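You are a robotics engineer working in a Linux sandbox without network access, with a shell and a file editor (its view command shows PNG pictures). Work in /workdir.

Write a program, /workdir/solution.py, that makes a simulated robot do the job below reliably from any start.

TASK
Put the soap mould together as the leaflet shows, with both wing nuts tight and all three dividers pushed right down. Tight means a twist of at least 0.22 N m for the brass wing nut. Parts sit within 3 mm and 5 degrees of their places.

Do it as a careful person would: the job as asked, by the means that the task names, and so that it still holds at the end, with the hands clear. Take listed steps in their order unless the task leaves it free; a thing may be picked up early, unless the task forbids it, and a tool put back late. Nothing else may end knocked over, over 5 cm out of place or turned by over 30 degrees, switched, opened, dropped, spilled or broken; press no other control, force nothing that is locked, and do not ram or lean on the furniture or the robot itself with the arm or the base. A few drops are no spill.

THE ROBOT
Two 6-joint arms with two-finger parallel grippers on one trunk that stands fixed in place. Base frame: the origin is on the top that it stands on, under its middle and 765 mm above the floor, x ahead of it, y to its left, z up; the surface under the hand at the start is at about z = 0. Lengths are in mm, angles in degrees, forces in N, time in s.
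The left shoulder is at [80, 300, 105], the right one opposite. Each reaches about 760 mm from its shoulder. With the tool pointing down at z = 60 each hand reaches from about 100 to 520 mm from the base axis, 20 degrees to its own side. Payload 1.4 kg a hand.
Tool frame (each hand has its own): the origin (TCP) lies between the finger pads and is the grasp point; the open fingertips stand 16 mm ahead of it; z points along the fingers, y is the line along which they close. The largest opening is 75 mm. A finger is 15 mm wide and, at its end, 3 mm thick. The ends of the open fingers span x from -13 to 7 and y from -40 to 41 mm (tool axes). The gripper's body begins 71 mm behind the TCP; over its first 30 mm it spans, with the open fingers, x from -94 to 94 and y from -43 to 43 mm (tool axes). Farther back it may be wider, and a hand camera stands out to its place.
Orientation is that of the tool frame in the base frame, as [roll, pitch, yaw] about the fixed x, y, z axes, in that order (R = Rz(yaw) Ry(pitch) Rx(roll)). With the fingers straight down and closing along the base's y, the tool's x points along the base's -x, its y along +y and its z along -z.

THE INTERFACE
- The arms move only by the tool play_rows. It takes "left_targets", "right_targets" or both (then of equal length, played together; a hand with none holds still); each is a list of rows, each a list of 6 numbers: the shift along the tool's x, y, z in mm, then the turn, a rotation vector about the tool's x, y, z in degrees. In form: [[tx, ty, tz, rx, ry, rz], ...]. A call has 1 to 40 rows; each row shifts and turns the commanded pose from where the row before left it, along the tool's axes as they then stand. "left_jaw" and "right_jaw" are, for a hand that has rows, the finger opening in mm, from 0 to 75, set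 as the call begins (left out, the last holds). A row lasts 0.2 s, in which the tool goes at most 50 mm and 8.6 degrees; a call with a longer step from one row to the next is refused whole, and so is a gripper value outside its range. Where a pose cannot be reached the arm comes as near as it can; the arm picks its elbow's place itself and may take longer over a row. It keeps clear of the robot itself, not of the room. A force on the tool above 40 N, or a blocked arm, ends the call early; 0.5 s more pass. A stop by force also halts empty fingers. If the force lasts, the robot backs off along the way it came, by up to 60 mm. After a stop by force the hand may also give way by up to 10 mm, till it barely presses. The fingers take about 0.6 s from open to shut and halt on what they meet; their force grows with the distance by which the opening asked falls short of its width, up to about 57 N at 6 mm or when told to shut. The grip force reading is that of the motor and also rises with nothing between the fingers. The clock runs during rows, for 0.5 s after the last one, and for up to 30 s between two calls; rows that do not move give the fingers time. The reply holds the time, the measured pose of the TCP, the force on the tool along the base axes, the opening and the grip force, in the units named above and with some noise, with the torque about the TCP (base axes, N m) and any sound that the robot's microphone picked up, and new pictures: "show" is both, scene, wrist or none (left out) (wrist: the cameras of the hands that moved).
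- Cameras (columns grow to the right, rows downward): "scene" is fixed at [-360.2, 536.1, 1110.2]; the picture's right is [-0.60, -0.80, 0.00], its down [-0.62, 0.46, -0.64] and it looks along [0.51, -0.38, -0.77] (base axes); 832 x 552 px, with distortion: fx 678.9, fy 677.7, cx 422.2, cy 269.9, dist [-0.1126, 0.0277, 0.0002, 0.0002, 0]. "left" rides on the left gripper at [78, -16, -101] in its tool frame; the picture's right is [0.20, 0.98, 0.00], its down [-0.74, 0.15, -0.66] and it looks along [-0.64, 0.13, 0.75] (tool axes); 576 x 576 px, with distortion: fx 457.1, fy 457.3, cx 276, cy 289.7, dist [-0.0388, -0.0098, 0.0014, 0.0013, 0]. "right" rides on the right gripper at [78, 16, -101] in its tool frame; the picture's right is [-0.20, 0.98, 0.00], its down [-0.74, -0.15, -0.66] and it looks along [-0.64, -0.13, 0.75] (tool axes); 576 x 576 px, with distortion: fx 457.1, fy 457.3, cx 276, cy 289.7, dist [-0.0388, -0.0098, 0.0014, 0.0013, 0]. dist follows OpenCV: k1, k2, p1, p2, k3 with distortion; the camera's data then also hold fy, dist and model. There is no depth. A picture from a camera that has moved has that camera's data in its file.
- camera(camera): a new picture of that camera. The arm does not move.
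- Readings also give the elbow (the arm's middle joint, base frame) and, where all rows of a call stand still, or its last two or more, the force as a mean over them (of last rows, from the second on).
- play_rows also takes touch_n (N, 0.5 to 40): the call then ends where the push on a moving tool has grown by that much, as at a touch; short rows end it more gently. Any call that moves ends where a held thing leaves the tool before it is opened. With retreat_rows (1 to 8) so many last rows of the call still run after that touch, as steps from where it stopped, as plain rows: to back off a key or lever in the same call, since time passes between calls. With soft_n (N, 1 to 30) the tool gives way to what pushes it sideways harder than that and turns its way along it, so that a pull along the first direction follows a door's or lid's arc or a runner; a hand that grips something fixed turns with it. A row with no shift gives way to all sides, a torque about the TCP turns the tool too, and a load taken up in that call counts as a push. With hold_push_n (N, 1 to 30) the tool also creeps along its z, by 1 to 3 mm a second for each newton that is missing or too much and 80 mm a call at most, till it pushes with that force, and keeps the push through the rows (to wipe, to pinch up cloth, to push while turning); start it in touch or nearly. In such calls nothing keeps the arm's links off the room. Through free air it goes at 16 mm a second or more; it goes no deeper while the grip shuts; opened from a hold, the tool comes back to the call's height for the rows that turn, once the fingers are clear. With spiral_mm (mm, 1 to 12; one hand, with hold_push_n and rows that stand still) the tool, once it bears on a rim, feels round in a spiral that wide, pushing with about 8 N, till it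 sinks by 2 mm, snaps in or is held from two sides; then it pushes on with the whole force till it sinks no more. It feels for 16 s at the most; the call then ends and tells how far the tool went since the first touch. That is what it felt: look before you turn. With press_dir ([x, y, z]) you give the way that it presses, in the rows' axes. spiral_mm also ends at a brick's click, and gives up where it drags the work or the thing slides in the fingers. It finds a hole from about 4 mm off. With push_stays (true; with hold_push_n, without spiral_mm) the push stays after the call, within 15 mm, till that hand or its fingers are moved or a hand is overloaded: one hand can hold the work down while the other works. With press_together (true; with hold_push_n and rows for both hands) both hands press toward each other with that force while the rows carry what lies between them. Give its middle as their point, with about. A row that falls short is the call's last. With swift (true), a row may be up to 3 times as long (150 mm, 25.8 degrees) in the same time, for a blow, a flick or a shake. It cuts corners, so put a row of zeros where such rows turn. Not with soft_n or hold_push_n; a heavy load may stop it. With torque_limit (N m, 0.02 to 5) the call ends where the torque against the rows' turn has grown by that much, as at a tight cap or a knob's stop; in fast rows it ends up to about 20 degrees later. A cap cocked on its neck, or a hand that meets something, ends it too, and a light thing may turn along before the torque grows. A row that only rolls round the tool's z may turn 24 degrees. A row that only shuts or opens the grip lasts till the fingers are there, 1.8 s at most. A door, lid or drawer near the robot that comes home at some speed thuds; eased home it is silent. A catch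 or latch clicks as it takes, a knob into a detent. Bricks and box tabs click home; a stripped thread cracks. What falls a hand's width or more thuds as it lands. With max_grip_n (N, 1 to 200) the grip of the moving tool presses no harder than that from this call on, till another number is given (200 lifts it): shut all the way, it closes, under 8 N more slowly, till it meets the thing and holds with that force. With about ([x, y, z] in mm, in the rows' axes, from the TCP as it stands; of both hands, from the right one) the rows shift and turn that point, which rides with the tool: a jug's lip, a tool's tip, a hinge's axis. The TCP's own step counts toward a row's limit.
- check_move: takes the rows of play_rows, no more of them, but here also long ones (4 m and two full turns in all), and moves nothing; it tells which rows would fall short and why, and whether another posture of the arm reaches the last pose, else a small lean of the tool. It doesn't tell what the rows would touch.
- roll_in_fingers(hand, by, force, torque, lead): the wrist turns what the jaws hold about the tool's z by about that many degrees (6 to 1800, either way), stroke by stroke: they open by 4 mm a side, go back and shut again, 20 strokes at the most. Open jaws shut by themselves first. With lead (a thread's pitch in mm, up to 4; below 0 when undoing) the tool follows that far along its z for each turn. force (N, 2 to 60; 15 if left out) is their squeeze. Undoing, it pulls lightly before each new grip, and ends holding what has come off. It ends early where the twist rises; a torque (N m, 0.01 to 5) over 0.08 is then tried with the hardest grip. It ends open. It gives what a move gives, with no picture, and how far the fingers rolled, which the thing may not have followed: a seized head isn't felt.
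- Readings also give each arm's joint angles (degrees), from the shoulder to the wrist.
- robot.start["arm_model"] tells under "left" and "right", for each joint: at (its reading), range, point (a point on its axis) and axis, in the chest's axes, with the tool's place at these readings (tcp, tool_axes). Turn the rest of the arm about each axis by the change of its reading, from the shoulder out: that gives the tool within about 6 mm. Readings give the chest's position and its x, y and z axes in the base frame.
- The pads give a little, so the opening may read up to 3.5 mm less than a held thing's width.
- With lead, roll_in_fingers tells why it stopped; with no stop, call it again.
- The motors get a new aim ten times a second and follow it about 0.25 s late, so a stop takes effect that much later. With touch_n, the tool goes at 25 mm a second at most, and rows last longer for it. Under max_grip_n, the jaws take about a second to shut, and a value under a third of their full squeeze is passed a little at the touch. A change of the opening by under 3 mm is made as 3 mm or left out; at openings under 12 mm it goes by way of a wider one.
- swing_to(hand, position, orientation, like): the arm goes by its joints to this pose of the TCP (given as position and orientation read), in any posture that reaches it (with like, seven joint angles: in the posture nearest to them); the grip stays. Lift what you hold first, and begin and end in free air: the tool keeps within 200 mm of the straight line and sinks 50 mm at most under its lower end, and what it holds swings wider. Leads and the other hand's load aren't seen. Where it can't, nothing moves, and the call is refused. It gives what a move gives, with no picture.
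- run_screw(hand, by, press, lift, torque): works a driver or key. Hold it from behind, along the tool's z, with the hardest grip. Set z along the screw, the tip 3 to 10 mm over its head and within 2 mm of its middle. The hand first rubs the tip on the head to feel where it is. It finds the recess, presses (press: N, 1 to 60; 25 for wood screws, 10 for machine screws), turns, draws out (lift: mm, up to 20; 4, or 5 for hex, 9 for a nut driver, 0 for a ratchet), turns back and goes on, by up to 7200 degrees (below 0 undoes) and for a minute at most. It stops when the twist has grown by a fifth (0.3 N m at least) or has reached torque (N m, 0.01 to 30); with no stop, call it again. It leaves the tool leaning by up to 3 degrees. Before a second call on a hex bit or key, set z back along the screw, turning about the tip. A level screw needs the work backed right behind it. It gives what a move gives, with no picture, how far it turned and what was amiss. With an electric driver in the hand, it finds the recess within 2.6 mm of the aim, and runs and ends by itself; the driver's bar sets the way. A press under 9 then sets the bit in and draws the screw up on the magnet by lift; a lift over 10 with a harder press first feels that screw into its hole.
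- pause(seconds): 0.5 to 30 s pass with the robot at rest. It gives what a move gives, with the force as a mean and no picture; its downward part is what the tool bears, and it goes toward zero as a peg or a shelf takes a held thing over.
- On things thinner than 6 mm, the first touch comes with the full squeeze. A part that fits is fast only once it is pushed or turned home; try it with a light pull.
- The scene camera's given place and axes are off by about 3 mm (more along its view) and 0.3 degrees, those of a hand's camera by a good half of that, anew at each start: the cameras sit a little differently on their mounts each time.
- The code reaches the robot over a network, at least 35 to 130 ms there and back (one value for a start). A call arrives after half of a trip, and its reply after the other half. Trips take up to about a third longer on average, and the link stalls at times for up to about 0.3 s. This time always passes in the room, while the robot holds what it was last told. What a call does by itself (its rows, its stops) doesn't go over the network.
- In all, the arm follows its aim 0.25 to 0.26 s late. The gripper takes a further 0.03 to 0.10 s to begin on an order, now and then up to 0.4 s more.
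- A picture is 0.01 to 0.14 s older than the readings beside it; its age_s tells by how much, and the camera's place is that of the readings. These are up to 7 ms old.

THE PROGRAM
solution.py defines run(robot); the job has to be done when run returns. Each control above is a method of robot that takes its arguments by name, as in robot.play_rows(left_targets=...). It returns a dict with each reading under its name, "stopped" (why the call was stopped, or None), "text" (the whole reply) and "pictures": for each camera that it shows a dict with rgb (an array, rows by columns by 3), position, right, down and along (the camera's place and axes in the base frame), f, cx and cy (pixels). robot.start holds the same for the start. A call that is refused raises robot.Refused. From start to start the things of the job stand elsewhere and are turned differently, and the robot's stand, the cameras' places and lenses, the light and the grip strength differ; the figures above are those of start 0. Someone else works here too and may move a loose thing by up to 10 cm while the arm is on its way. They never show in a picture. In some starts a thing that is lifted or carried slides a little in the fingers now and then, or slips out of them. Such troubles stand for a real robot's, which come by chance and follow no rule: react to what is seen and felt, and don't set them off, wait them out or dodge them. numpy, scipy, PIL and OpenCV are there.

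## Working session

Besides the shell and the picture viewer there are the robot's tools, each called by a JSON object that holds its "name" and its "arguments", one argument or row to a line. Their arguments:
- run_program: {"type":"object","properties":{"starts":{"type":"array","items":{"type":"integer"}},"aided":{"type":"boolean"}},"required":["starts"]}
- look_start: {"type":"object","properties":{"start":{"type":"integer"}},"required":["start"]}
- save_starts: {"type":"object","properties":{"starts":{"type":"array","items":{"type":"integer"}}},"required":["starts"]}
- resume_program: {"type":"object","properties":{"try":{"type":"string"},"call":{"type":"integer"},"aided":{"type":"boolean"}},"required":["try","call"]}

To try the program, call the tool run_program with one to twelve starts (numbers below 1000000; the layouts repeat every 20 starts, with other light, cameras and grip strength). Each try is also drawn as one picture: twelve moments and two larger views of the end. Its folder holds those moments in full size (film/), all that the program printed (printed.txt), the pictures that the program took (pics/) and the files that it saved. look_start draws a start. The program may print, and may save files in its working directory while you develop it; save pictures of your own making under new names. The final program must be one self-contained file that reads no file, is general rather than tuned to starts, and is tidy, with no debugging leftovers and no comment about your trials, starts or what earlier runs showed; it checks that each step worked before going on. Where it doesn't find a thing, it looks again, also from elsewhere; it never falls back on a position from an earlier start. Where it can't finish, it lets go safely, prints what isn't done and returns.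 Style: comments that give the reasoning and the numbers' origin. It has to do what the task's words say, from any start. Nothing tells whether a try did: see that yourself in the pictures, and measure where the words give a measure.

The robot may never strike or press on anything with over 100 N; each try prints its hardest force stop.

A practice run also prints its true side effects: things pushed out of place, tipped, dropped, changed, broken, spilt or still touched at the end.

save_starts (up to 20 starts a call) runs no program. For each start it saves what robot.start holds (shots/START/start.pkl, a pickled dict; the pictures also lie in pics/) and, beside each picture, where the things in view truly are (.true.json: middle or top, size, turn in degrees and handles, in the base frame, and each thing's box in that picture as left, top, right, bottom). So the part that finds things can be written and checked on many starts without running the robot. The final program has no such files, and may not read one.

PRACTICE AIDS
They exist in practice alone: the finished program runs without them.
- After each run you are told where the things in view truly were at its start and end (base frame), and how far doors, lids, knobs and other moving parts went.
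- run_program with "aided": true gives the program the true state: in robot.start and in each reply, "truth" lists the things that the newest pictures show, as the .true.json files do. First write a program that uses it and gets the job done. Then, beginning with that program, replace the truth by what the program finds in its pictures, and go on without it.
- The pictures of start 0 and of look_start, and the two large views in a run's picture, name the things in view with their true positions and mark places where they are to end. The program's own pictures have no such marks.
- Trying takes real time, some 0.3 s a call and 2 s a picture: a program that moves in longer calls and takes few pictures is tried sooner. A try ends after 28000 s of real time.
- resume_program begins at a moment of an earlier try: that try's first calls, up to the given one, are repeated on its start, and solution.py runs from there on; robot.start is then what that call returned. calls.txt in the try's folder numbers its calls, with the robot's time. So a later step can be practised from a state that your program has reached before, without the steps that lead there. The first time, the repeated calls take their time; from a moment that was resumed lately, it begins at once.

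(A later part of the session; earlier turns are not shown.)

```bash
cd /workdir && ls && wc -l src/*.py && cat dev/build.py && cat src/00_head.py && cat dev/sm.sh
```

```text
dev
pics
runs
shots
solution.py
src
src_018
src_022
src_029
start0
v
     2 src/00_head.py
   101 src/10_geometry.py
    62 src/20_kinematics.py
   230 src/30_shapes.py
   412 src/40_vision.py
   333 src/50_world.py
   410 src/60_arm.py
   418 src/70_grasps.py
   745 src/80_job.py
  2713 total
# build.py final | dev [state.pkl] [experiment.py]
import sys,glob,base64,re
src=''.join(open(f).read() for f in sorted(glob.glob('/workdir/src/*.py')))
if sys.argv[1]=='final':
    src=''.join(l for l in src.splitlines(True) if not l.rstrip().endswith('# dev'))
else:
    state=[a for a in sys.argv[2:] if a.endswith('.pkl')]
    src+='\nRESUME = %r\n'%(base64.b64encode(open(state[0],'rb').read()).decode() if state else '')+open('/workdir/dev/hooks.py').read()
    for a in sys.argv[2:]:
        if a.endswith('.py'): src+='\n'+open(a).read()
compile(src,'solution.py','exec')
open('/workdir/solution.py','w').write(src);print(len(src.splitlines()),'lines')
"""Puts the soap mould together: sides, ends, wing nuts, long divider, short dividers."""

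# sm.sh RUNPREFIX: one line of events per try
for d in $(ls -d /workdir/runs/$1_start* | sort -t_ -k2.6 -n); do echo -n "${d##*_start}: "; python3 - $d <<'PY'
import sys,re
o=[]
for l in open(sys.argv[1]+'/log.txt'):
    w=l.split()
    if len(w)<3: continue
    if w[2]=='carry': o.append(' '+w[4][0].upper()+w[3][:2]+str(round(float(w[5]))))
    elif w[2]=='gripped' and o[-1:] and 'nu' in ''.join(o[-3:]): o.append('w%.0f/%.0f'%(float(w[9]),float(w[11])))
    elif w[2]=='held': o.append('' if w[4]=='True' else '>' if w[5]=='True' else '_')
    elif w[2]=='seated': o.append('.'+(w[-1] if w[-1]!='0' else ''))
    elif w[2]=='tight': o.append('T'+w[3][2:])
    elif w[2]=='measured': o.append('P' if w[5]=='True' else 'p')
    elif w[2]=='push': o.append(' PUSH@'+w[0])
    elif w[2]=='TROUBLE': o.append(' [%s %s]'%(w[0],' '.join(w[4:10])))
    elif w[2]=='KEY' and 'leant' in l or w[2]=='STOPPED' and 'torque' not in l: o.append(' {%s %s}'%(w[0],l[l.find(':')+1:].strip()[:50]))
    elif w[2]=='MOVED': o.append(' (%s moved %s)'%(w[0],l.split('[')[0].split()[-1]))
    elif 'Traceback' in l: o.append(' CRASH')
    elif w[2]=='END': o.append(' %s %s'%(w[1],w[4]))
print(''.join(o)[:900])
PY
done
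```

```bash
cd /workdir && cat src/80_job.py
```

```text
# ----------------------------------------------------------------------------
# The job
# ----------------------------------------------------------------------------

class Descent:
    """Lowers a held part onto a pose, which `target` tells anew after each picture.

    Friction leaves the soft joints a few millimetres off their aim, by much the same
    each time that they go the same way; so the aim is offset by what the readings show.
    """

    def __init__(self, arm, target):
        self.arm, self.part, self.target = arm, arm.load, target
        self.offset = np.zeros(6)
        self.nudge = np.zeros(6)        # where it wants to be, from the target: the way in may lie a little off

    def tool(self, height, offset=(0,) * 6):
        return self.target() @ shift(z=height) @ to_pose(offset) @ inverse(self.part.relative())

    def error(self):
        return to_vector(inverse(self.target()) @ self.part.pose())

    def height(self):
        return self.error()[2]

    def move(self, height, step=3.0):
        self.arm.move(self.arm.steps(self.tool(height, self.offset + self.nudge), step))
        dev("   move", height, self.error(), self.arm.limb.force, self.offset)  # dev

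    def learn(self, gain):
        limit = np.array([4, 4, 0, 1, 1, 1])
        self.offset = np.clip(self.offset - gain * (self.error() - self.nudge), -limit, limit)

    def near(self, height):
        """Comes down to just over a height, in steps from which it learns."""
        for above, gain in ((7.0, 0.8), (3.5, 0.6), (0.5, 0.5)):
            if self.height() > height + above + 2.5:
                self.move(height + above, 5 if above > 5 else 2)
                self.learn(gain)

    def try_elsewhere(self, tipped):
        """After landing on a rim. If that tipped the part in the fingers, the way in lies toward the end that sank."""
        x, y = self.arm.random.normal(0, 0.5, 2)
        self.nudge[:2] = np.clip(self.nudge[0] + 0.7 * np.sign(tipped), -1.4, 1.4) + x / 3 if abs(tipped) > 0.8 else x, y
        self.offset /= 2


class Screwing:
    """Screws down a nut that sits on its stud: half a turn by the wing tips, let go, swing back, and so on."""

    TIGHT = 0.34        # N m as read: the 0.22 asked for, and up to 0.1 that is only the joints' friction
    OPEN = 66.0         # the fingers pass the wings by 10 mm

    def __init__(self, arms, world, nut):
        self.world, self.nut = world, nut
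        self.arm = min(arms, key=lambda arm: norm(foot(arm.side)[:3, 3] - nut.middle()))
        self.stud = shift(np.copysign(STUD_X, nut.relative()[0, 3]), 0, WALL_TOP)
        self.offset = np.zeros(3)       # what the arm needs on top of a position to come to it
        self.yaws = self.choose_arc()

    def state(self):
        """The nut's turn, and its height over the lug."""
        T = inverse(self.stud) @ self.nut.relative()
        return yaw_of(T), np.clip(T[2, 3], 0, NUT_BITES)

    def note(self, yaw, height):
        self.nut.place(self.world.base, self.stud @ shift(z=height) @ turn(Z, yaw), sigmas(0.4, 0.5, 0.5, 2))

    def tool(self, yaw, height):
        return self.world.base.pose() @ self.stud @ shift(z=height) @ turn(Z, yaw) @ self.grasp

    def reached(self, yaw):
        """The turn (near that one) and the height at which the hand is."""
        T = inverse(self.tool(yaw, 0) @ inverse(self.grasp)) @ self.arm.pose() @ inverse(self.grasp)
        return yaw + yaw_of(T), T[2, 3]

    def room(self, q):
        """For postures: the degrees left to the joints' ends, with 3 mm of room from the robot counted as one."""
        gaps = np.minimum(self.arm.own_gap(q, self.OPEN), self.arm.gap_to_other(q, Arm.PARKED, self.OPEN) - 12)
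        return np.minimum(joint_margin(q), np.nan_to_num(gaps) / 3) - 20 * self.arm.shuns(q)

    def choose_arc(self):
        """Picks the hand's lean, and 195 degrees of turn, that leave the joints and the robot's body most room."""
        arm, yaws, best = self.arm, np.arange(0, 560, 5.0), (-np.inf,)
        for lean in (0, -7, 7, -14, 14, -21, 21):
            # With the wing tips 10 mm ahead of the TCP, the fingertips stay 6 mm or more over the lug.
            self.grasp = shift(z=WING_TIP[1]) @ turn(X, lean) @ turn(Z, 90) @ pinch(-2.5, 10)
            room = self.room(arm.limb.solve(self.tool(yaws, NUT_BITES)))
            room = np.lib.stride_tricks.sliding_window_view(room, 40).min(1)
            first = np.argmax(room)
            best = max(best, (min(room[first], 12) - abs(lean) / 7, self.grasp, yaws[first:first + 40]), key=lambda b: b[0])
        dev("arc", best[0], tilt_of(best[1] @ DOWN), best[2][0])  # dev
        self.grasp = best[1]
        return best[2]

    def arc(self, start, end, height, rate):
        yaws = np.linspace(start, end, int(abs(end - start) / rate) + 2)[1:]
        return list(self.arm.as_read(shift(*self.offset) @ self.tool(yaws, height)))

    def look(self):
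        """Measures where the mould has got to, for each stroke may shift it, and how the wings stand."""
        arm, nut, base = self.arm, self.nut, self.world.base
        base.loosen(sigmas(1.5, 0, 0, 0.6))
        shown, share = arm.snap([nut])[nut]
        if base.suspect:
            raise Trouble("the base isn't where it was")
        if shown > World.ENOUGH and share < World.FITS + 0.1:
            yaw, height = self.state()
            poses = base.pose() @ self.stud @ shift(z=height) @ turn(Z, np.arange(0, 180, 12.0))
            found = Hunt(self.world, nut).choose(self.world.view(arm.name, arm.picture), poses, sigmas(0.7, 1.5, 1, 7))
            self.note(yaw_of(inverse(base.pose()) @ nut.pose()) if found else yaw, height)
            nut.suspect &= not (found or nut.fast)
            dev("  wings", found, yaw, self.state())  # dev
            if nut.suspect:
                raise Trouble("the nut isn't on its stud")

    def come_down(self):
        """Lowers the open hand round the nut, at the turn where the arm reaches highest."""
        arm = self.arm
        arm.other.park()
        q = arm.limb.solve(self.tool(self.yaws, LIFT))
        best = np.argmax(self.room(q).clip(max=10) + self.yaws / 200)
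        arm.travel(q[best], self.OPEN)
        self.look()
        arm.go(self.tool(self.yaws[best], self.state()[1]), step=6)
        return self.yaws[best]

    def swing(self, yaw, height):
        """Opens the hand and turns it round the nut; the still rows give the fingers time."""
        self.arm.move([self.arm.aim] * 4 + self.arc(self.here, yaw, height, 15), self.OPEN, swift=True)
        self.here = yaw

    def swing_back(self, look, behind=0.0, below=0.0):
        """Swings back as far as the arc allows: to the wing tips, or that many degrees behind and mm below them."""
        first = self.yaws[0] + 12
        for again in (False, True):
            yaw, height = np.add(self.state(), (behind, -below))
            if not again or abs((yaw - self.here + 90) % 180 - 90) > 6:
                self.swing(first + (yaw - first) % 180, height)
                self.offset[2] += 0.6 * (height - self.reached(self.here)[1])
                if look and not again:
                    self.look()

    def stroke(self, look):
        """Takes the nut by its wing tips and turns it as far as the arc goes. Returns whether it resisted."""
        arm, end = self.arm, self.yaws[0]
        self.swing_back(look)
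        arm.set_jaw(0)
        if abs(arm.limb.opening + 1 - 2 * WING_TIP[0]) > 2.5:
            raise Trouble("the fingers miss the nut's wings")
        # Aiming 2 mm low presses with about 4 N: the thread catches, and the mould stays down.
        # As the turn begins, friction alone lets the torque grow by up to 0.2 N m.
        height = self.state()[1]
        stopped = arm.play(self.arc(self.here, end, height - 2, 8.2) + self.arc(end, end, height - 2, 1) * 2, torque_limit=0.3)
        yaw = self.reached((self.here + end) / 2)[0]
        height -= PITCH * (self.here - yaw) / 360
        dev("  stroke", self.here - yaw, self.reached(yaw)[1], height, arm.limb.opening, arm.limb.force, arm.limb.torque[2])  # dev
        self.note(yaw, height)
        self.here = yaw if stopped else end
        if stopped:
            self.offset = (arm.pose() - self.tool(yaw, height - 1))[:3, 3]      # a stop resets the command
        if height < NUT_BITES - PITCH:
            for part in [self.nut] + self.world.of("side") + self.world.of("end"):
                part.fast = True
        return bool(stopped)

    def tighten(self):
        """Turns the nut on in small steps, reading the twist at rest. Returns whether it got tight within the arc.

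        The wing tips would slip from the pads at 0.3 N m. So now the fingers take the boss, with the wings between them.
        """
        arm, twists, behind = self.arm, [0.0], 80
        self.swing_back(True, behind, 3)
        arm.set_jaw(0)
        height = self.state()[1]
        # Readings scatter by some 0.03 N m, so two in a row have to agree. The twist grows by 0.1 N m in 15 degrees.
        while min(twists[-2:]) < self.TIGHT and self.here > self.yaws[0]:
            self.here = max(self.here - np.clip(75 * (self.TIGHT - twists[-1]), 4, 12), self.yaws[0])
            arm.move(self.arc(self.here, self.here, height - 5, 1) * 4)
            twists.append(arm.limb.torque[2])
            dev("  twist", self.here, twists[-1], arm.limb.opening, arm.limb.force, self.reached(self.here)[1])  # dev
        self.note(self.reached(self.here)[0] - behind, height)
        return min(twists[-2:]) >= self.TIGHT

    def run(self):
        """Screws the nut down and tightens it; a last picture has to show it down on the lug."""
        entry = self.here = self.come_down()
        # 12 half turns bring it down, and the thread may take two more to catch. The arc may run out once in tightening.
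        tight = any(self.stroke(look=number % 2 == 1) and (self.tighten() or self.tighten()) for number in range(22))
        self.swing(entry, 2)
        self.arm.go(self.tool(entry, LIFT), step=8)
        self.look()
        dev("tight", tight / 50, self.state(), to_vector(self.world.base.pose()))  # dev
        if not tight or self.state()[1] > 4:
            raise Trouble("the nut doesn't screw down")
        self.nut.home = True


class Job:
    # Where the boards, the base and the leaflet are looked for first: x, y, and the usual turn.
    AREAS = {"right board": ((200, 440), (-380, -80), 0), "left board": ((200, 480), (180, 480), 0),
             "base": ((200, 380), (-100, 220), 90), "leaflet": ((470, 680), (-120, 240), 90)}

    def __init__(self, robot):
        self.robot, self.world = robot, World(robot.start)
        self.left, self.right = self.arms = [Arm(robot, self.world, name) for name in ("left", "right")]
        self.left.other, self.right.other = self.right, self.left
        self.misses = collections.Counter()     # failed grips on each part since it was last moved
        self.jams = collections.Counter()       # how often each part wouldn't go in
        self.presses = collections.Counter()    # how often the fingertips have pressed each divider

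    def find(self, view, body):
        """Looks for a large thing all over its area of the overview."""
        xs, ys, yaw = self.AREAS[body.kind]
        x, y = grid(np.arange(*xs, 7.0), np.arange(*ys, 7.0))
        hunt = Hunt(self.world, body)
        poses = hunt.guess(view, turn(Z, yaw + np.arange(-20, 21, 4.0)), np.c_[x, y, 0 * x], 12, 5)
        body.suspect = not hunt.choose(view, poses, sigmas(6, 0.3, 0.05, 2.5))
        for b in hunt.group:
            b.known = True
        dev("find", body.kind, to_vector(body.pose()), body.suspect)  # dev

    def park(self):
        """Parks both arms; one that is hemmed in by the other goes second."""
        for arm in self.arms + self.arms[:1]:
            with contextlib.suppress(NoWay):
                arm.park()

    def overview(self):
        return self.robot.camera(camera="scene")["pictures"]["scene"]

    def survey(self):
        """Finds the large things. Seeing them from several postures also tells where the arms truly are."""
        world, pictures = self.world, self.robot.start["pictures"]
        view = world.view("scene", pictures["scene"])
        large = (world.right_board, world.left_board, world.base, world.leaflet)
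        for body in large:
            self.find(view, body)
        world.see(view)
        for arm in self.arms:
            world.see(world.view(arm.name, pictures[arm.name]))
        self.park()
        # With the arms out of the way, what they hid shows better.
        view = world.view("scene", self.overview())
        for body in large:
            if body.suspect:
                self.find(view, body)
        for arm in self.arms:
            arm.snap()
        world.see(view)
        for arm, board in ((self.left, world.left_board), (self.right, world.right_board)):
            arm.look_at(world.base.middle(), [world.base], 300)
            arm.look_at(board.middle(), [board], 260)
        # The nuts lie loose; the search for them begins at the free end of their board.
        for nut in world.of("nut"):
            nut.place(None, world.right_board.pose() @ shift(-100, 30, BOARD_TOP), np.zeros(6))

    def visit(self, body, place, unlike=(), placed=True):
        """Looks closely at a place with the nearer free hand; if the body is `placed` there, so that it shows well.

        Returns that arm and the verdicts, or two None.
        """
        distance = np.clip(140 + body.shape.radius, 170, 280) if body.known or body.kind == "nut" else 270
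        for arm in sorted(self.arms, key=lambda arm: -arm.side * place[1]):
            verdict = None if arm.load else arm.look_at(place, [body] * placed, distance, unlike)
            if verdict is not None:
                return arm, verdict
        return None, None

    def confirm(self, body, unlike=()):
        """Whether a close look, or else a second one from another side, bears out where a thing is thought to be."""
        for _ in range(2):
            arm, verdict = self.visit(body, body.middle(), unlike)
            if arm is None:
                return not body.suspect
            if verdict[body][1] > self.world.FITS + 0.07:
                return True
            unlike = [*unlike, arm.line_of_sight(body.middle())]
        return False

    def examine(self, body, place, patience=1):
        """Whether a lost thing turns up near a place; it gives up after `patience` looks that show nothing."""
        hunt, first, unlike, votes = Hunt(self.world, body), place, [], 0
        while patience and len(unlike) < 5:
            arm, _ = self.visit(body, place, unlike, votes > 0)
            if arm is None:
                break
            votes = hunt.add(arm.name, arm.picture, place)
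            if votes > 1:
                body.known = True
                self.world.see(self.world.view(arm.name, arm.picture), [body])
                dev("found", body.kind, body.middle(), tilt_of(body.pose()))  # dev
< truncated lines 294-451 >
...ld.grasp @ away), hold.opening)
        try:
            self.seize(part, hold, -heir.pose()[:3, 2], [35, 12])
            giver.load = None
        finally:
            leaver = giver if heir.load else heir
            leaver.set_jaw(min(giver.limb.opening + 1 + LEAVE_GAP, 75) if heir.load else hold.opening)
            leaver.go(leaver.pose() @ away, step=8)
        self.check_load(heir)

    def hover(self, arm, seat):
        """Brings the part over its seat. Returns the descent, and the hand to watch it: if it can, the other one."""
        part = arm.load
        descent = Descent(arm, lambda: self.world.base.pose() @ seat)
        entry = ENTRY[part.kind]
        arm.require(arm.limb.solve(descent.tool(0)))
        arm.travel(arm.limb.solve(descent.tool(entry + HOVER)))
        self.check_load(arm)
        target = descent.target()[:3, 3] + (0, 0, entry)
        # The hand's own camera looks along the pads, so the other one had best look across them.
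        along = unit(np.cross(arm.pose()[:3, 1], UP))
        unlike = [arm.line_of_sight(target), unit(along - (0, 0, 0.7)), unit(-along - (0, 0, 0.7))]
        verdict = arm.other.look_at(target, [part, self.world.base], 200 if part.kind == "nut" else 240,
                                    unlike, [arm.limb.solve(descent.tool(0))])
        if self.world.base.suspect:
            raise Trouble("the base isn't where it was")
        if verdict and verdict[part][1] < World.FITS + 0.1:
            self.gauge(arm, arm.other, 3)
        dev("hover", descent.error(), "in hand", to_vector(part.relative()))  # dev
        return descent, arm.other if verdict else arm

    def insert(self, arm, seat):
        """Lowers the load into a seat. Where it lands on a rim instead, it is lifted a little and aimed anew."""
        part, world = arm.load, self.world
        descent, eye = self.hover(arm, seat)
        checkpoint(self, "hover", arm=arm, seat=seat)  # dev
        # A divider is only set into its push fit: it would slide in the fingers if they pressed it home.
        lowest, down, snug = (7, 12.5, SNUG) if part.kind in DIVIDERS else (-6, 2.5, 0)
        gates, pecks = list(GATES[part.kind]), 0
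        while True:
            gate = gates.pop(0) if gates else 0
            if gate:
                descent.near(gate)
            # 8 mm beyond a rim, the soft arm presses with under 25 N.
            goal = max(gate - 8 if gate else descent.height() - 14, lowest)
            descent.move(goal)
            felt = descent.error()
            # A rim under one end tips the part with next to no force, which only a picture shows.
            if gate or goal == lowest or felt[2] > goal + 3:
                world.base.loosen(sigmas(0.5, 0, 0, 0.2))
                self.gauge(arm, eye, 1)
            height, tipped = proud(part, descent.error()), descent.error()[4] - felt[4]
            dev("  down?", descent.error(), height, tipped)  # dev
            if height < down or goal + 3 < height < snug:
                break
            if height > goal + 5:
                pecks += 1
                if pecks > 8:
                    # Every second time, it is put down and looked at afresh.
                    self.jams[part] += 1
                    part.known = self.jams[part] % 2 == 1
                    raise Trouble(f"the {part.kind} doesn't go in")
                gates.insert(0, max(gate, felt[2], 4))
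                descent.try_elsewhere(tipped * (part.kind != "nut"))
                descent.move(gates[0] + 10)
        self.release(arm, world.base)
        if part.kind in DIVIDERS:
            # One that fits loosely drops the rest of the way.
            part.place(world.base, shift(z=-descent.height() / 2) @ part.relative(), sigmas(1, 4, 1.5, 0.7))
        share = max(hand.snap([part])[part][1] for hand in dict.fromkeys((arm, eye)))
        dev("seated", part.kind, descent.error(), pecks)  # dev
        part.suspect = False
        if not ((share > World.FITS or self.confirm(part)) and self.note_seat(part)):
            part.known = False
            raise Trouble(f"the {part.kind} doesn't sit right")

    def press_home(self, part):
        """Presses a divider down with the shut fingertips: the long one on its higher half, a short one on its middle."""
        if part.kind == "short" and not self.presses[part]:
            # It mostly drops home by itself, and pressing could only swivel it.
            self.measure(part)
            if part.home or part.seat is None:
                return
        length, top = part.shape.corners[:, [0, 2]].max(0) * (part.kind == "long", 1)
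        spot = lambda: part.pose() @ shift(length * np.clip(40 * part.pose()[2, 0], -0.55, 0.55), 0, top)
        costs = [awkwardness(arm, arm.terrain(), shift(z=3) @ spot()[None], PRESSERS, 0, [shift(z=LIFT) @ spot()[None]])[0]
                 for arm in self.arms]
        side, number = np.unravel_index(np.argmin(costs), np.shape(costs))
        arm, hand = self.arms[side], PRESSERS.poses[number]
        self.presses[part] += 1
        if np.isfinite(np.min(costs)):
            dev("press", part.kind, arm.name, np.min(costs), to_vector(part.relative()))  # dev
            arm.travel(arm.limb.solve(shift(z=LIFT) @ spot() @ hand), 60)
            if self.gainsays(arm, part):
                return self.search(part)
            arm.set_jaw(0)
            arm.go(shift(z=4) @ spot() @ hand, 1.5, step=6)
            arm.bear_down()
            arm.go(shift(z=LIFT) @ spot() @ hand, step=8)
        self.measure(part)

    def measure(self, part):
        """Looks how far down a divider is, and how square."""
        part.loosen(sigmas(0.5, 1.5 + 3 * (not part.home), *((1.5, 0.3) if part.kind == "long" else (0.5, 2.5))))
        if not (self.confirm(part) and self.note_seat(part)):
            self.search(part)
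        dev("measured", part.kind, part.seat, part.home, to_vector(part.relative()))  # dev

    def release(self, arm, support):
        part = arm.load
        arm.play(arm.steps(shift(z=-1) @ arm.pose(), 3))
        part.place(support, inverse(support.pose()) @ part.pose() if support else part.pose(), sigmas(1.5, 1.5, 1.5, 1))
        arm.load = None
        arm.set_jaw(min(arm.limb.opening + 1 + LEAVE_GAP, 75))
        arm.go(shift(z=LIFT) @ arm.pose(), step=8)

    def set_down(self, arm, place):
        part = arm.load
        floor = apply(place, part.shape.corners)[:, 2].min()
        tool = lambda height: shift(z=height) @ place @ inverse(part.relative())
        height = lambda: apply(part.pose(), part.shape.corners)[:, 2].min() - floor
        arm.require(arm.limb.solve(tool(0)))
        arm.travel(arm.limb.solve(tool(LIFT - 10)))
        if part.known:
            self.check_load(arm)
        arm.go(tool(6), step=6)
        for _ in range(6):
            before = height()
            arm.play(arm.steps(tool(before - 4), 2))
            dev("lower", height(), arm.limb.force)  # dev
            if height() > before - 1.5 or height() < -1:
                break
        self.release(arm, None)
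        if part.kind == "nut":
            part.known = False      # it rocks as it comes to rest, so it is looked for anew
        elif part.known:
            arm.snap([part])
        dev("  set down", to_vector(inverse(place) @ part.pose()), tilt_of(part.pose()))  # dev

    def let_go(self, arm):
        """Puts the load down however it is held, at a near spot where it gets lowest; it may tip over there."""
        part = arm.load
        points = np.vstack([hand_points(arm.side, arm.limb.opening + TAKE_GAP), arm.load_points(250)])
        x, y = handy_spots(20.0)
        spot, yaw = grid(range(len(x)), (0, -30, 30, -60, 60, 90))
        tools = shift(x[spot], y[spot]) @ turn(Z, yaw) @ shift(*-arm.pose()[:2, 3]) @ arm.pose()
        points = apply(tools, points)
        terrain = arm.terrain()
        drop, roomy = ((points[..., 2] - terrain.under(points, margin)).min(1) for margin in (3, 30))
        q = arm.limb.solve(shift(z=-drop) @ tools)
        merit = drop + roomy - 0.05 * norm(tools[:, :2, 3] - arm.pose()[:2, 3], axis=1)
        possible = (joint_margin(q) > 8) & (arm.own_gap(q) > 25) & (arm.link_gap(q, terrain) > 10) & ~arm.shuns(q)
        best = np.argmax(np.where(possible, merit, -np.inf))
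        part.known = False
        self.set_down(arm, shift(z=-drop[best]) @ tools[best] @ part.relative())

    def push(self, plan):
        """Pushes a loose part to a better spot with the fingertips. Returns whether there was a way to."""
        part = plan.part
        arm, first, way = plan.push(self.left.random)
        if arm:
            dev("push", part.kind, arm.name, to_vector(first), way)  # dev
            arm.require(arm.limb.solve(first))
            arm.travel(arm.limb.solve(shift(z=LIFT) @ first), PUSHERS.width)
            arm.snap()
            part.known, self.misses[part] = False, 0
            arm.go(first, 2, step=5)
            arm.go(shift(*way) @ first, step=5)
            part.place(None, shift(*(0.8 * way)) @ part.pose(), np.zeros(6))
            arm.go(shift(*way) @ shift(z=LIFT) @ first, step=8)
        return arm is not None

    def choose(self, kind, number):
        """Picks the part for a seat, and the first carry. One that lies on the base is in the way, and goes first."""
        world, options = self.world, []
        parts = [part for part in world.of(kind) if part.seat is None]
        base = inverse(world.base.pose())
        on_base = [part for part in parts
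                   if (np.abs(apply(base @ part.pose(), part.shape.points)[:, :2]) < (140, 85)).all(1).any()]
        moves = [(part, number, 0) for part in on_base or parts]
        if (kind, number) == ("short", 1):
            # A short divider can't be stood on the table, but it can wait for another grasp in the near seat.
            near = [part for part in world.of(kind) if part.seat == 0]
            moves += [(part, 1, Plan.HOP) for part in near]
            moves += [(part, 0, Plan.HOP) for part in on_base or parts if not near]
        for part, seat, extra in moves:
            plan = Plan(self.arms, world, part, seats_of(kind)[seat])
            carry = plan.from_rest()
            options.append((carry.cost + extra, plan, carry))
        return min(options, key=lambda option: option[0])[1:]

    def fit(self, kind, number):
        """Makes one move toward filling a seat: a carry, or the screwing or pressing down of what stands there."""
        world = self.world
        part = next((part for part in world.of(kind) if part.seat == number), None)
        if part and kind == "nut":
            return Screwing(self.arms, world, part).run()
        if part:
            return self.press_home(part)
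        arm = next((arm for arm in self.arms if arm.load), None)
        if arm and arm.load.kind != kind:
            self.let_go(arm)
            return
        if arm:
            plan = Plan(self.arms, world, arm.load, seats_of(kind)[number])
        else:
            plan, carry = self.choose(kind, number)
            hopeless = carry.cost > Plan.PUSH or self.misses[plan.part] > 3
            if hopeless and plan.part.parent is None and self.push(plan):
                return
            if not np.isfinite(carry.cost):
                plan.part.suspect = True
                raise Trouble(f"no way to bring the {kind} to its place")
            arm = carry.hold.arm
            dev("carry", kind, arm.name, carry.cost, carry.seat is not None, to_vector(carry.hold.grasp), to_vector(carry.place))  # dev
            self.take(plan.part, carry.hold)
        carry = plan.from_hand(arm)
        dev("held", carry.cost, carry.seat is not None, carry.heir is not None, to_vector(carry.hold.grasp), to_vector(carry.place))  # dev
        if not np.isfinite(carry.cost):
            self.let_go(arm)
        elif carry.heir:
            self.pass_over(carry)
        elif carry.seat is None:
            self.set_down(arm, carry.place)
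        else:
            self.insert(arm, carry.seat)

    def open_steps(self):
        """The leaflet's steps that are still to do. The far short divider goes first, for it may need the near seat."""
        steps = [("side", 0), ("side", 1), ("end", 0), ("end", 1), ("nut", 0), ("nut", 1), ("long", 0), ("short", 1), ("short", 0)]
        return [(kind, number) for kind, number in steps
                if not any(part.seat == number and part.home for part in self.world.of(kind))]

    def recover(self):
        """After trouble: the hands let go of all but their loads and rise clear; a load that sits badly is put down."""
        for arm in self.arms:
            if not arm.load and arm.jaw < 1:
                arm.set_jaw(min(arm.limb.opening + 10, 75))
            arm.rise_clear()
            if arm.load and not arm.load.known:
                self.let_go(arm)

    def assemble(self):
        """Works through the steps. After any trouble it looks again and plans afresh from what it finds."""
        tries, stuck = collections.Counter(), False
        while self.open_steps():
            step = self.open_steps()[0]
            # What was in an arm's way a while ago needn't be any longer.
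            if tries[step] % 5 == 0:
                for arm in self.arms:
                    arm.refused = arm.refused[:0]
            tries[step] += 1
            if tries[step] > 25:
                raise Trouble(f"the {step[0]} can't be fitted")
            try:
                if stuck:
                    self.recover()
                stuck = False
                self.review()
                if step in self.open_steps()[:1]:
                    self.fit(*step)
                # The short dividers ride on the long one, so if they are still down at the end, all three are.
                for part in [] if self.open_steps() else self.world.of("short"):
                    self.measure(part)
            except Trouble as trouble:
                dev("TROUBLE", trouble)  # dev
                stuck = True
            checkpoint(self, step[0] + "_stuck" * stuck)  # dev

    def finish(self):
        """Leaves the hands empty and clear, and says what isn't done."""
        with contextlib.suppress(Trouble):
            self.recover()
        for arm in self.arms:
            with contextlib.suppress(Trouble):
                if arm.load:
                    self.let_go(arm)
        with contextlib.suppress(Trouble):
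            self.park()
        undone = ", ".join(f"{kind} {number + 1}" for kind, number in self.open_steps())
        print(f"Not done: {undone}." if undone else "The mould is together.")

    def run(self):
        try:
            if not self.world.base.known:
                self.survey()
                checkpoint(self, "survey")  # dev
            self.assemble()
        except (Trouble, self.robot.Refused) as trouble:
            print(f"Giving up: {trouble}.")
        self.finish()


def run(robot):
    Job(robot).run()
```

```bash
cd /workdir && sed -n 290,455p src/80_job.py
```

```text
            if votes > 1:
                body.known = True
                self.world.see(self.world.view(arm.name, arm.picture), [body])
                dev("found", body.kind, body.middle(), tilt_of(body.pose()))  # dev
                return True
            patience -= votes < 1
            place = body.middle() if votes > 0 else first
            unlike.append(arm.line_of_sight(place))
        body.place(None, shift(*(first - body.shape.middle)), np.zeros(6))
        return False

    def haunts(self, body):
        """Where to look for a lost thing, and how patiently: where it was, where the overview hints, then all over."""
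        last = body.middle() * (1, 1, 0) + (0, 0, 20)
        yield last, 2
        self.park()
        Hunt(self.world, body).add("scene", self.overview(), last)
        yield body.middle(), 2
        x, y = grid((130, 280, 430), np.arange(-450, 451, 150.0))
        for place in sorted(np.c_[x, y, 0 * x + 20], key=lambda place: norm(place - last)):
            yield place, 1
        yield last, 3

    def search(self, body):
        """Finds a thing anew."""
        body.known, body.seat, body.home = False, None, False
        if not any(self.examine(body, *haunt) for haunt in self.haunts(body)):
            raise Trouble(f"the {body.kind} is lost")
        if body.kind in GRASPS:
            self.note_seat(body)

    def note_seat(self, part):
        """If a part stands in one of its seats, it rides on the base from now on. Returns whether it does."""
        nut, short, divider = part.kind == "nut", part.kind == "short", part.kind in DIVIDERS
        base, pose = self.world.base, part.pose()
        # Down in the mould a short divider's slot doesn't show; but upside down it couldn't have got there.
        if short and pose[2, 2] < 0:
            pose = pose @ part.shape.turned_over(X)
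        for number, seats in enumerate(seats_of(part.kind)):
            seat = min(seats, key=lambda seat: abs(to_vector(inverse(base.pose() @ seat) @ pose)[5]))
            error = to_vector(inverse(base.pose() @ seat) @ pose)
            aside = norm((apply(to_pose(error), part.shape.middle[None])[0] - part.shape.middle)[:2])
            # The walls keep a short divider level, better than the pictures can tell.
            height = error[2] if short else proud(part, error)
            square = norm(error[3:5]) < 12 if nut else norm(error[3:5]) < 5 and abs(error[5]) < 3.5
            if aside < 3 and height < (SNUG if divider else 3) and square:
                # The pictures are good to about 1 mm; the oftener a divider was pressed, the likelier that is all it is.
                allowed = min(1.4 + 0.5 * self.presses[part], 3) if divider else 3
                unpressed = part.kind == "long" and not self.presses[part]
                part.seat, part.home = number, height < allowed and not (nut or unpressed)
                # Of the errors, it keeps those that its seat has the play for.
                kept = (0, 0, 1, 0, 0, 1) if nut or short else (1, 0.5, not part.home, 0, not part.home, 0)
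                part.place(base, seat @ to_pose(error * kept), sigmas(0.4, 0.7, 1, 2) if nut or short else sigmas(0.4, 0.4, 0.3, 0.1))
                self.world.of("long")[0].fast |= short
                return True
        return False

    def review(self):
        """Makes sure of every thing that is missing or that a picture has cast doubt on."""
        for body in self.world.bodies:
            if body is not self.world.leaflet and body not in (self.left.load, self.right.load):
                doubtful = body.suspect and not body.fast
                if not body.known or (doubtful and (body.kind == "nut" or not self.confirm(body))):
                    self.search(body)
                body.suspect = False

    def gainsays(self, arm, body):
        """Takes a picture. Returns whether the thing ought to show in it where it is thought to be, and doesn't."""
        shown, share = arm.snap([body])[body]
        body.suspect = shown > 2 and share < World.FITS
        return body.suspect

    def miss(self, part, hold, why):
        """Gives up a grip. If that happens twice running, the next one will be different."""
        part.suspect = True
        self.misses[part] += 1
        if self.misses[part] > 1:
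            hold.arm.shun(hold.arm.limb.solve(part.pose() @ hold.grasp))
        raise Trouble(f"the {part.kind} {why}")

    def seize(self, part, hold, way, stages):
        """Brings the open hand in along a direction, looking from each of these distances, and shuts it on the part."""
        arm, terrain = hold.arm, hold.arm.terrain(without=part)
        for distance in (*stages, 0):
            if self.gainsays(arm, part):
                self.miss(part, hold, "isn't where it was")
            # The part may prove to lie a little lower or more aslant than the plan took it to.
            points = apply(part.pose() @ hold.grasp, hand_points(arm.side, hold.opening))
            dip = (terrain.under(points) + 1 - points[:, 2]).max().clip(0)
            if dip > 5:
                self.miss(part, hold, "has shifted")
            grasp = shift(z=dip) @ part.pose() @ hold.grasp
            arm.go(shift(*(distance * way)) @ grasp, 1.5 if hold.press or not distance else None, step=8 if distance else 4)
        if hold.press:
            arm.move(arm.steps(shift(*(-hold.press * way)) @ grasp, 2))
        off = to_vector(inverse(part.pose() @ hold.grasp) @ arm.pose())
        arm.set_jaw(0)
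        dev("gripped", off, arm.limb.opening, "tilt", tilt_of(arm.pose() @ DOWN), "sink", self.world.sinking(part), arm.limb.force[2])  # dev
        # The pads give, so the opening reads a little under the width.
        if abs(arm.limb.opening + 1.2 - hold.width) > 2.4 + hold.slack:
            self.miss(part, hold, f"holds the fingers {arm.limb.opening} mm apart")
        self.misses[part] = self.presses[part] = 0
        # The pads centre the part, and square it up if it has flat faces.
        flat = part.kind != "nut"
        off *= (1, 0, 1, 0, 1, 0) if flat else (1, 0, 1, 1, 1, 1)
        if isinstance(part.parent, Body):
            part.parent.loosen(sigmas(0.7, 0, 0, 0.3))
        part.place(arm.limb.tool, inverse(hold.grasp @ to_pose(off)), np.zeros(6))
        part.loosen((1.2, 0.4, 1.2, 0.8 if hold.width < 50 else 2.5, 1.2, 0.8) if flat else (1.5, 0.4, 1.5, 4, 10, 4), shift())
        arm.load, arm.grip, part.seat, part.home = part, arm.limb.opening, None, False

    def gauge(self, arm, eye, slid):
        """Measures anew how a part sits in the hand, for it may have tipped, or slid by about that many mm.

        Returns False if the picture shows that it isn't anywhere near there.
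        """
        part, pads = arm.load, shift(-2, 0, 10)
        before, doubt = part.relative(), np.array([slid, 0.1, slid, 0.2, 4, 0.2])
        part.loosen(doubt, pads)
        shown, share = eye.snap([part])[part]
        if shown < World.ENOUGH or share > World.FITS + 0.12:
            return True
        view = self.world.view(eye.name, eye.picture)
        tipped = arm.pose() @ pads @ turn(Y, np.arange(-30, 31, 5.0)) @ inverse(pads) @ before
        found = Hunt(self.world, part).choose(view, tipped, 1.5 * doubt, arm.pose() @ pads)
        part.place(arm.limb.tool, inverse(arm.pose()) @ part.pose() if found else before, doubt + 0.5, pads)
        self.world.see(view, [part])
        dev("  gauge", found, to_vector(inverse(before) @ part.relative()))  # dev
        return not part.suspect

    def check_load(self, arm):
        if not self.gauge(arm, arm, 3):
            arm.load.known = False
            raise Trouble(f"the {arm.load.kind} has slid in the fingers")

    def take(self, part, hold):
        """Picks a part up. The hand comes from above, but along the faces that it will pinch."""
        arm, lift, grasp = hold.arm, lift_of(self.world, part), part.pose() @ hold.grasp
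        way = unit(UP - grasp[2, 1] * grasp[:3, 1])
        arm.require(arm.limb.solve(grasp))
        arm.travel(arm.limb.solve(shift(*(LIFT * way)) @ grasp), hold.opening)
        if part.kind == "nut":
            # Its height is known best from what it rests on; it may have rocked or rolled since it was seen.
            part.place(None, shift(z=np.clip(self.world.sinking(part), -4, 4)) @ part.pose(), sigmas(2, 0.7, 0, 2))
            part.loosen((0, 0, 0, 10, 2, 4), part.pose() @ shift(z=9))
        self.seize(part, hold, way, [12])
        arm.go(shift(z=lift) @ arm.pose(), step=8)
        arm.rise_clear()
        self.check_load(arm)

    def pass_over(self, carry):
        """Passes the load to the other hand."""
        giver, heir, hold = carry.hold.arm, carry.heir.arm, carry.heir
        part, away = giver.load, shift(z=-Meeting.AWAY)
        if not heir.parked():
            self.park()
        giver.travel(giver.limb.solve(carry.place @ inverse(part.relative())))
        self.check_load(giver)
        carry.hold.grasp = inverse(part.relative())
        if np.isinf(Meeting(part, carry.hold, hold).tightness(4.5)):
            raise Trouble(f"the {part.kind} has slid in the fingers")
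        heir.travel(heir.limb.solve(part.pose() @ hold.grasp @ away), hold.opening)
        try:
            self.seize(part, hold, -heir.pose()[:3, 2], [35, 12])
            giver.load = None
        finally:
```

```bash
cd /workdir && python3 dev/build.py final && grep -n "dev(\|checkpoint" solution.py | head; python3 -m pyflakes solution.py 2>&1 | head; cat dev/hooks.py
```

```text
2685 lines
python3.13: No module named pyflakes

# ---- development hooks (not part of the final program) ----
import pickle, io, base64, zlib, time, traceback, os
np.set_printoptions(precision=2, suppress=True, linewidth=200)
COUNT_CHECKS = True
_D = dict(calls=0, t=0.0, log=[], replies=[], n=0, truth=None, dir='.', t0=time.time())
def dev(*a):
    def f(x):
        if isinstance(x, (float, np.floating)): return '%.2f' % x
        if isinstance(x, tuple): return '(' + ' '.join(map(f, x)) + ')'
        if isinstance(x, np.ndarray) and x.ndim == 1: return '[' + ' '.join('%.1f' % v for v in x) + ']'
        return str(x)
    with open(_D['dir'] + '/log.txt', 'a') as o: o.write('%d %.0fs ' % (_D['calls'], _D['t']) + ' '.join(map(f, a)) + '\n')
class _Spy:
    def __init__(self, robot): self.r = robot; self.start = robot.start; self.Refused = robot.Refused
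    def __getattr__(self, name):
        def call(**kw):
            r = getattr(self.r, name)(**kw)
            if name == 'check_move' and not COUNT_CHECKS: return r
            _D['calls'] += 1; _D['t'] = r.get('time_s', _D['t'])
            if r.get('truth'): _watch(r); _D['truth'] = r['truth']
            s = dict(r); s['pictures'] = {k: {a: b for a, b in p.items() if a != 'rgb'} for k, p in (r.get('pictures') or {}).items()}
            _D['replies'].append((_D['calls'], name, kw, s))
            if r.get('stopped'): dev('STOPPED', r['stopped'])
            if name == 'play_rows':
                for k in r:
                    if not k.startswith(('left', 'right', 'chest', 'stopped', 'text', 'time_s', 'truth', 'pictures', 'stops so')): dev('KEY', k, r[k])
            return r
        return call
class _P(pickle.Pickler):
    def persistent_id(self, o):
        if isinstance(o, _Spy): return ('robot',)
        if isinstance(o, type) and globals().get(o.__name__) is o and o is not Rotation: return ('class', o.__name__)
        if isinstance(o, Shape):
            for k, v in SHAPES.items():
                if v is o: return ('shape', k)
        if isinstance(o, np.ndarray) and o.size > 200000: return ('big', o.shape, str(o.dtype))
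class _U(pickle.Unpickler):
    robot = None
    def persistent_load(self, p):
        if p[0] == 'robot': return self.robot
        if p[0] == 'class': return globals()[p[1]]
        if p[0] == 'shape': return SHAPES[p[1]]
        return np.zeros(p[1], p[2])
def _load(data, robot):
    u = _U(io.BytesIO(zlib.decompress(data))); u.robot = robot; return u.load()
def checkpoint(job, label, **extra):
    b = io.BytesIO(); _P(b).dump((job, _D['calls'], extra))
    open(_D['dir'] + '/state_%d_%s.pkl' % (_D['calls'], label.replace(' ', '_')), 'wb').write(zlib.compress(b.getvalue()))
    dev('CHECKPOINT', label, 'real %.0fs' % (time.time() - _D['t0']))
def _overlay(w, view):
    im = view.rgb[..., ::-1].copy()
    c = Contour(view, view.camera.pose(), w.known(), w.known()); a = agreement(*view.match(c.pixels, c.bins), 1.5)
    for u, k in zip(c.pixels, a): cv2.circle(im, tuple(map(int, np.round(u * 16))), 11, (255, 0, 255) if k < .4 else (0, 255, 0), -1, cv2.LINE_AA, 4)
    return im
_see = World.see
def _see_logged(self, view, watch=(), **kw):
    name = [n for n, l in self.limbs.items() if l.camera is view.camera] or ['scene']
    T0 = view.camera.pose()
    v = _see(self, view, watch, **kw)
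    dev('    see', name[0], '%.1f/%.2f' % apart(T0, view.camera.pose()), ' '.join('%s%s:%.0f/%.2f' % ('*' * (b in watch), b.kind[:2], *x) for b, x in v.items() if x[0] > 8 or b in watch))
    cv2.imwrite(_D['dir'] + '/o%04d_%s.jpg' % (_D['calls'], name[0]), _overlay(self, view), [1, 85])
    return v
World.see = _see_logged
def run(robot):
    spy = _Spy(robot)
    try:
        if RESUME:
            job, _D['calls'], extra = _load(base64.b64decode(RESUME), spy)
            _D['first'] = _D['calls']
            for a in job.arms: a.__dict__.setdefault('barred', np.zeros((0, 6)))
            job.__dict__.setdefault('misses', collections.Counter()); job.__dict__.setdefault('jams', collections.Counter()); job.__dict__.setdefault('presses', collections.Counter())
            for b in job.world.bodies: b.__dict__.setdefault('home', b.seat is not None)
        else:
            s = dict(robot.start); pickle.dump(s, open(_D['dir'] + '/start.pkl', 'wb'))
            job, extra = Job(spy), {}
        if 'experiment' in globals(): experiment(job, **extra)
        else: job.run()
    except Exception:
        dev(traceback.format_exc()); print(traceback.format_exc()[-120:])
    finally:
        pickle.dump(_D['replies'], open(_D['dir'] + '/replies.pkl', 'wb'))
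        dev('END real %.0fs' % (time.time() - _D['t0']))
def _true(name):
    return [x for x in _D['truth'] or [] if x['name'].endswith(name)]
def _watch(r):
    old = _D['truth'] or []
    for x in r['truth']:
        same = [o for o in old if o['name'] == x['name']]
        if not same or len(same) < sum(o['name'] == x['name'] for o in r['truth']): continue
        o = min(same, key=lambda o: norm(np.subtract(o['centre'], x['centre'])))
        hand = min(norm(np.subtract(x['centre'], r.get(h + '_position', (0, 0, 999)))) for h in ('left', 'right'))
        if norm(np.subtract(o['centre'], x['centre'])) > 4 and hand > 65: dev('MOVED', x['name'], o['centre'], o['yaw'], '->', x['centre'], x['yaw'], x['tilt'])
```

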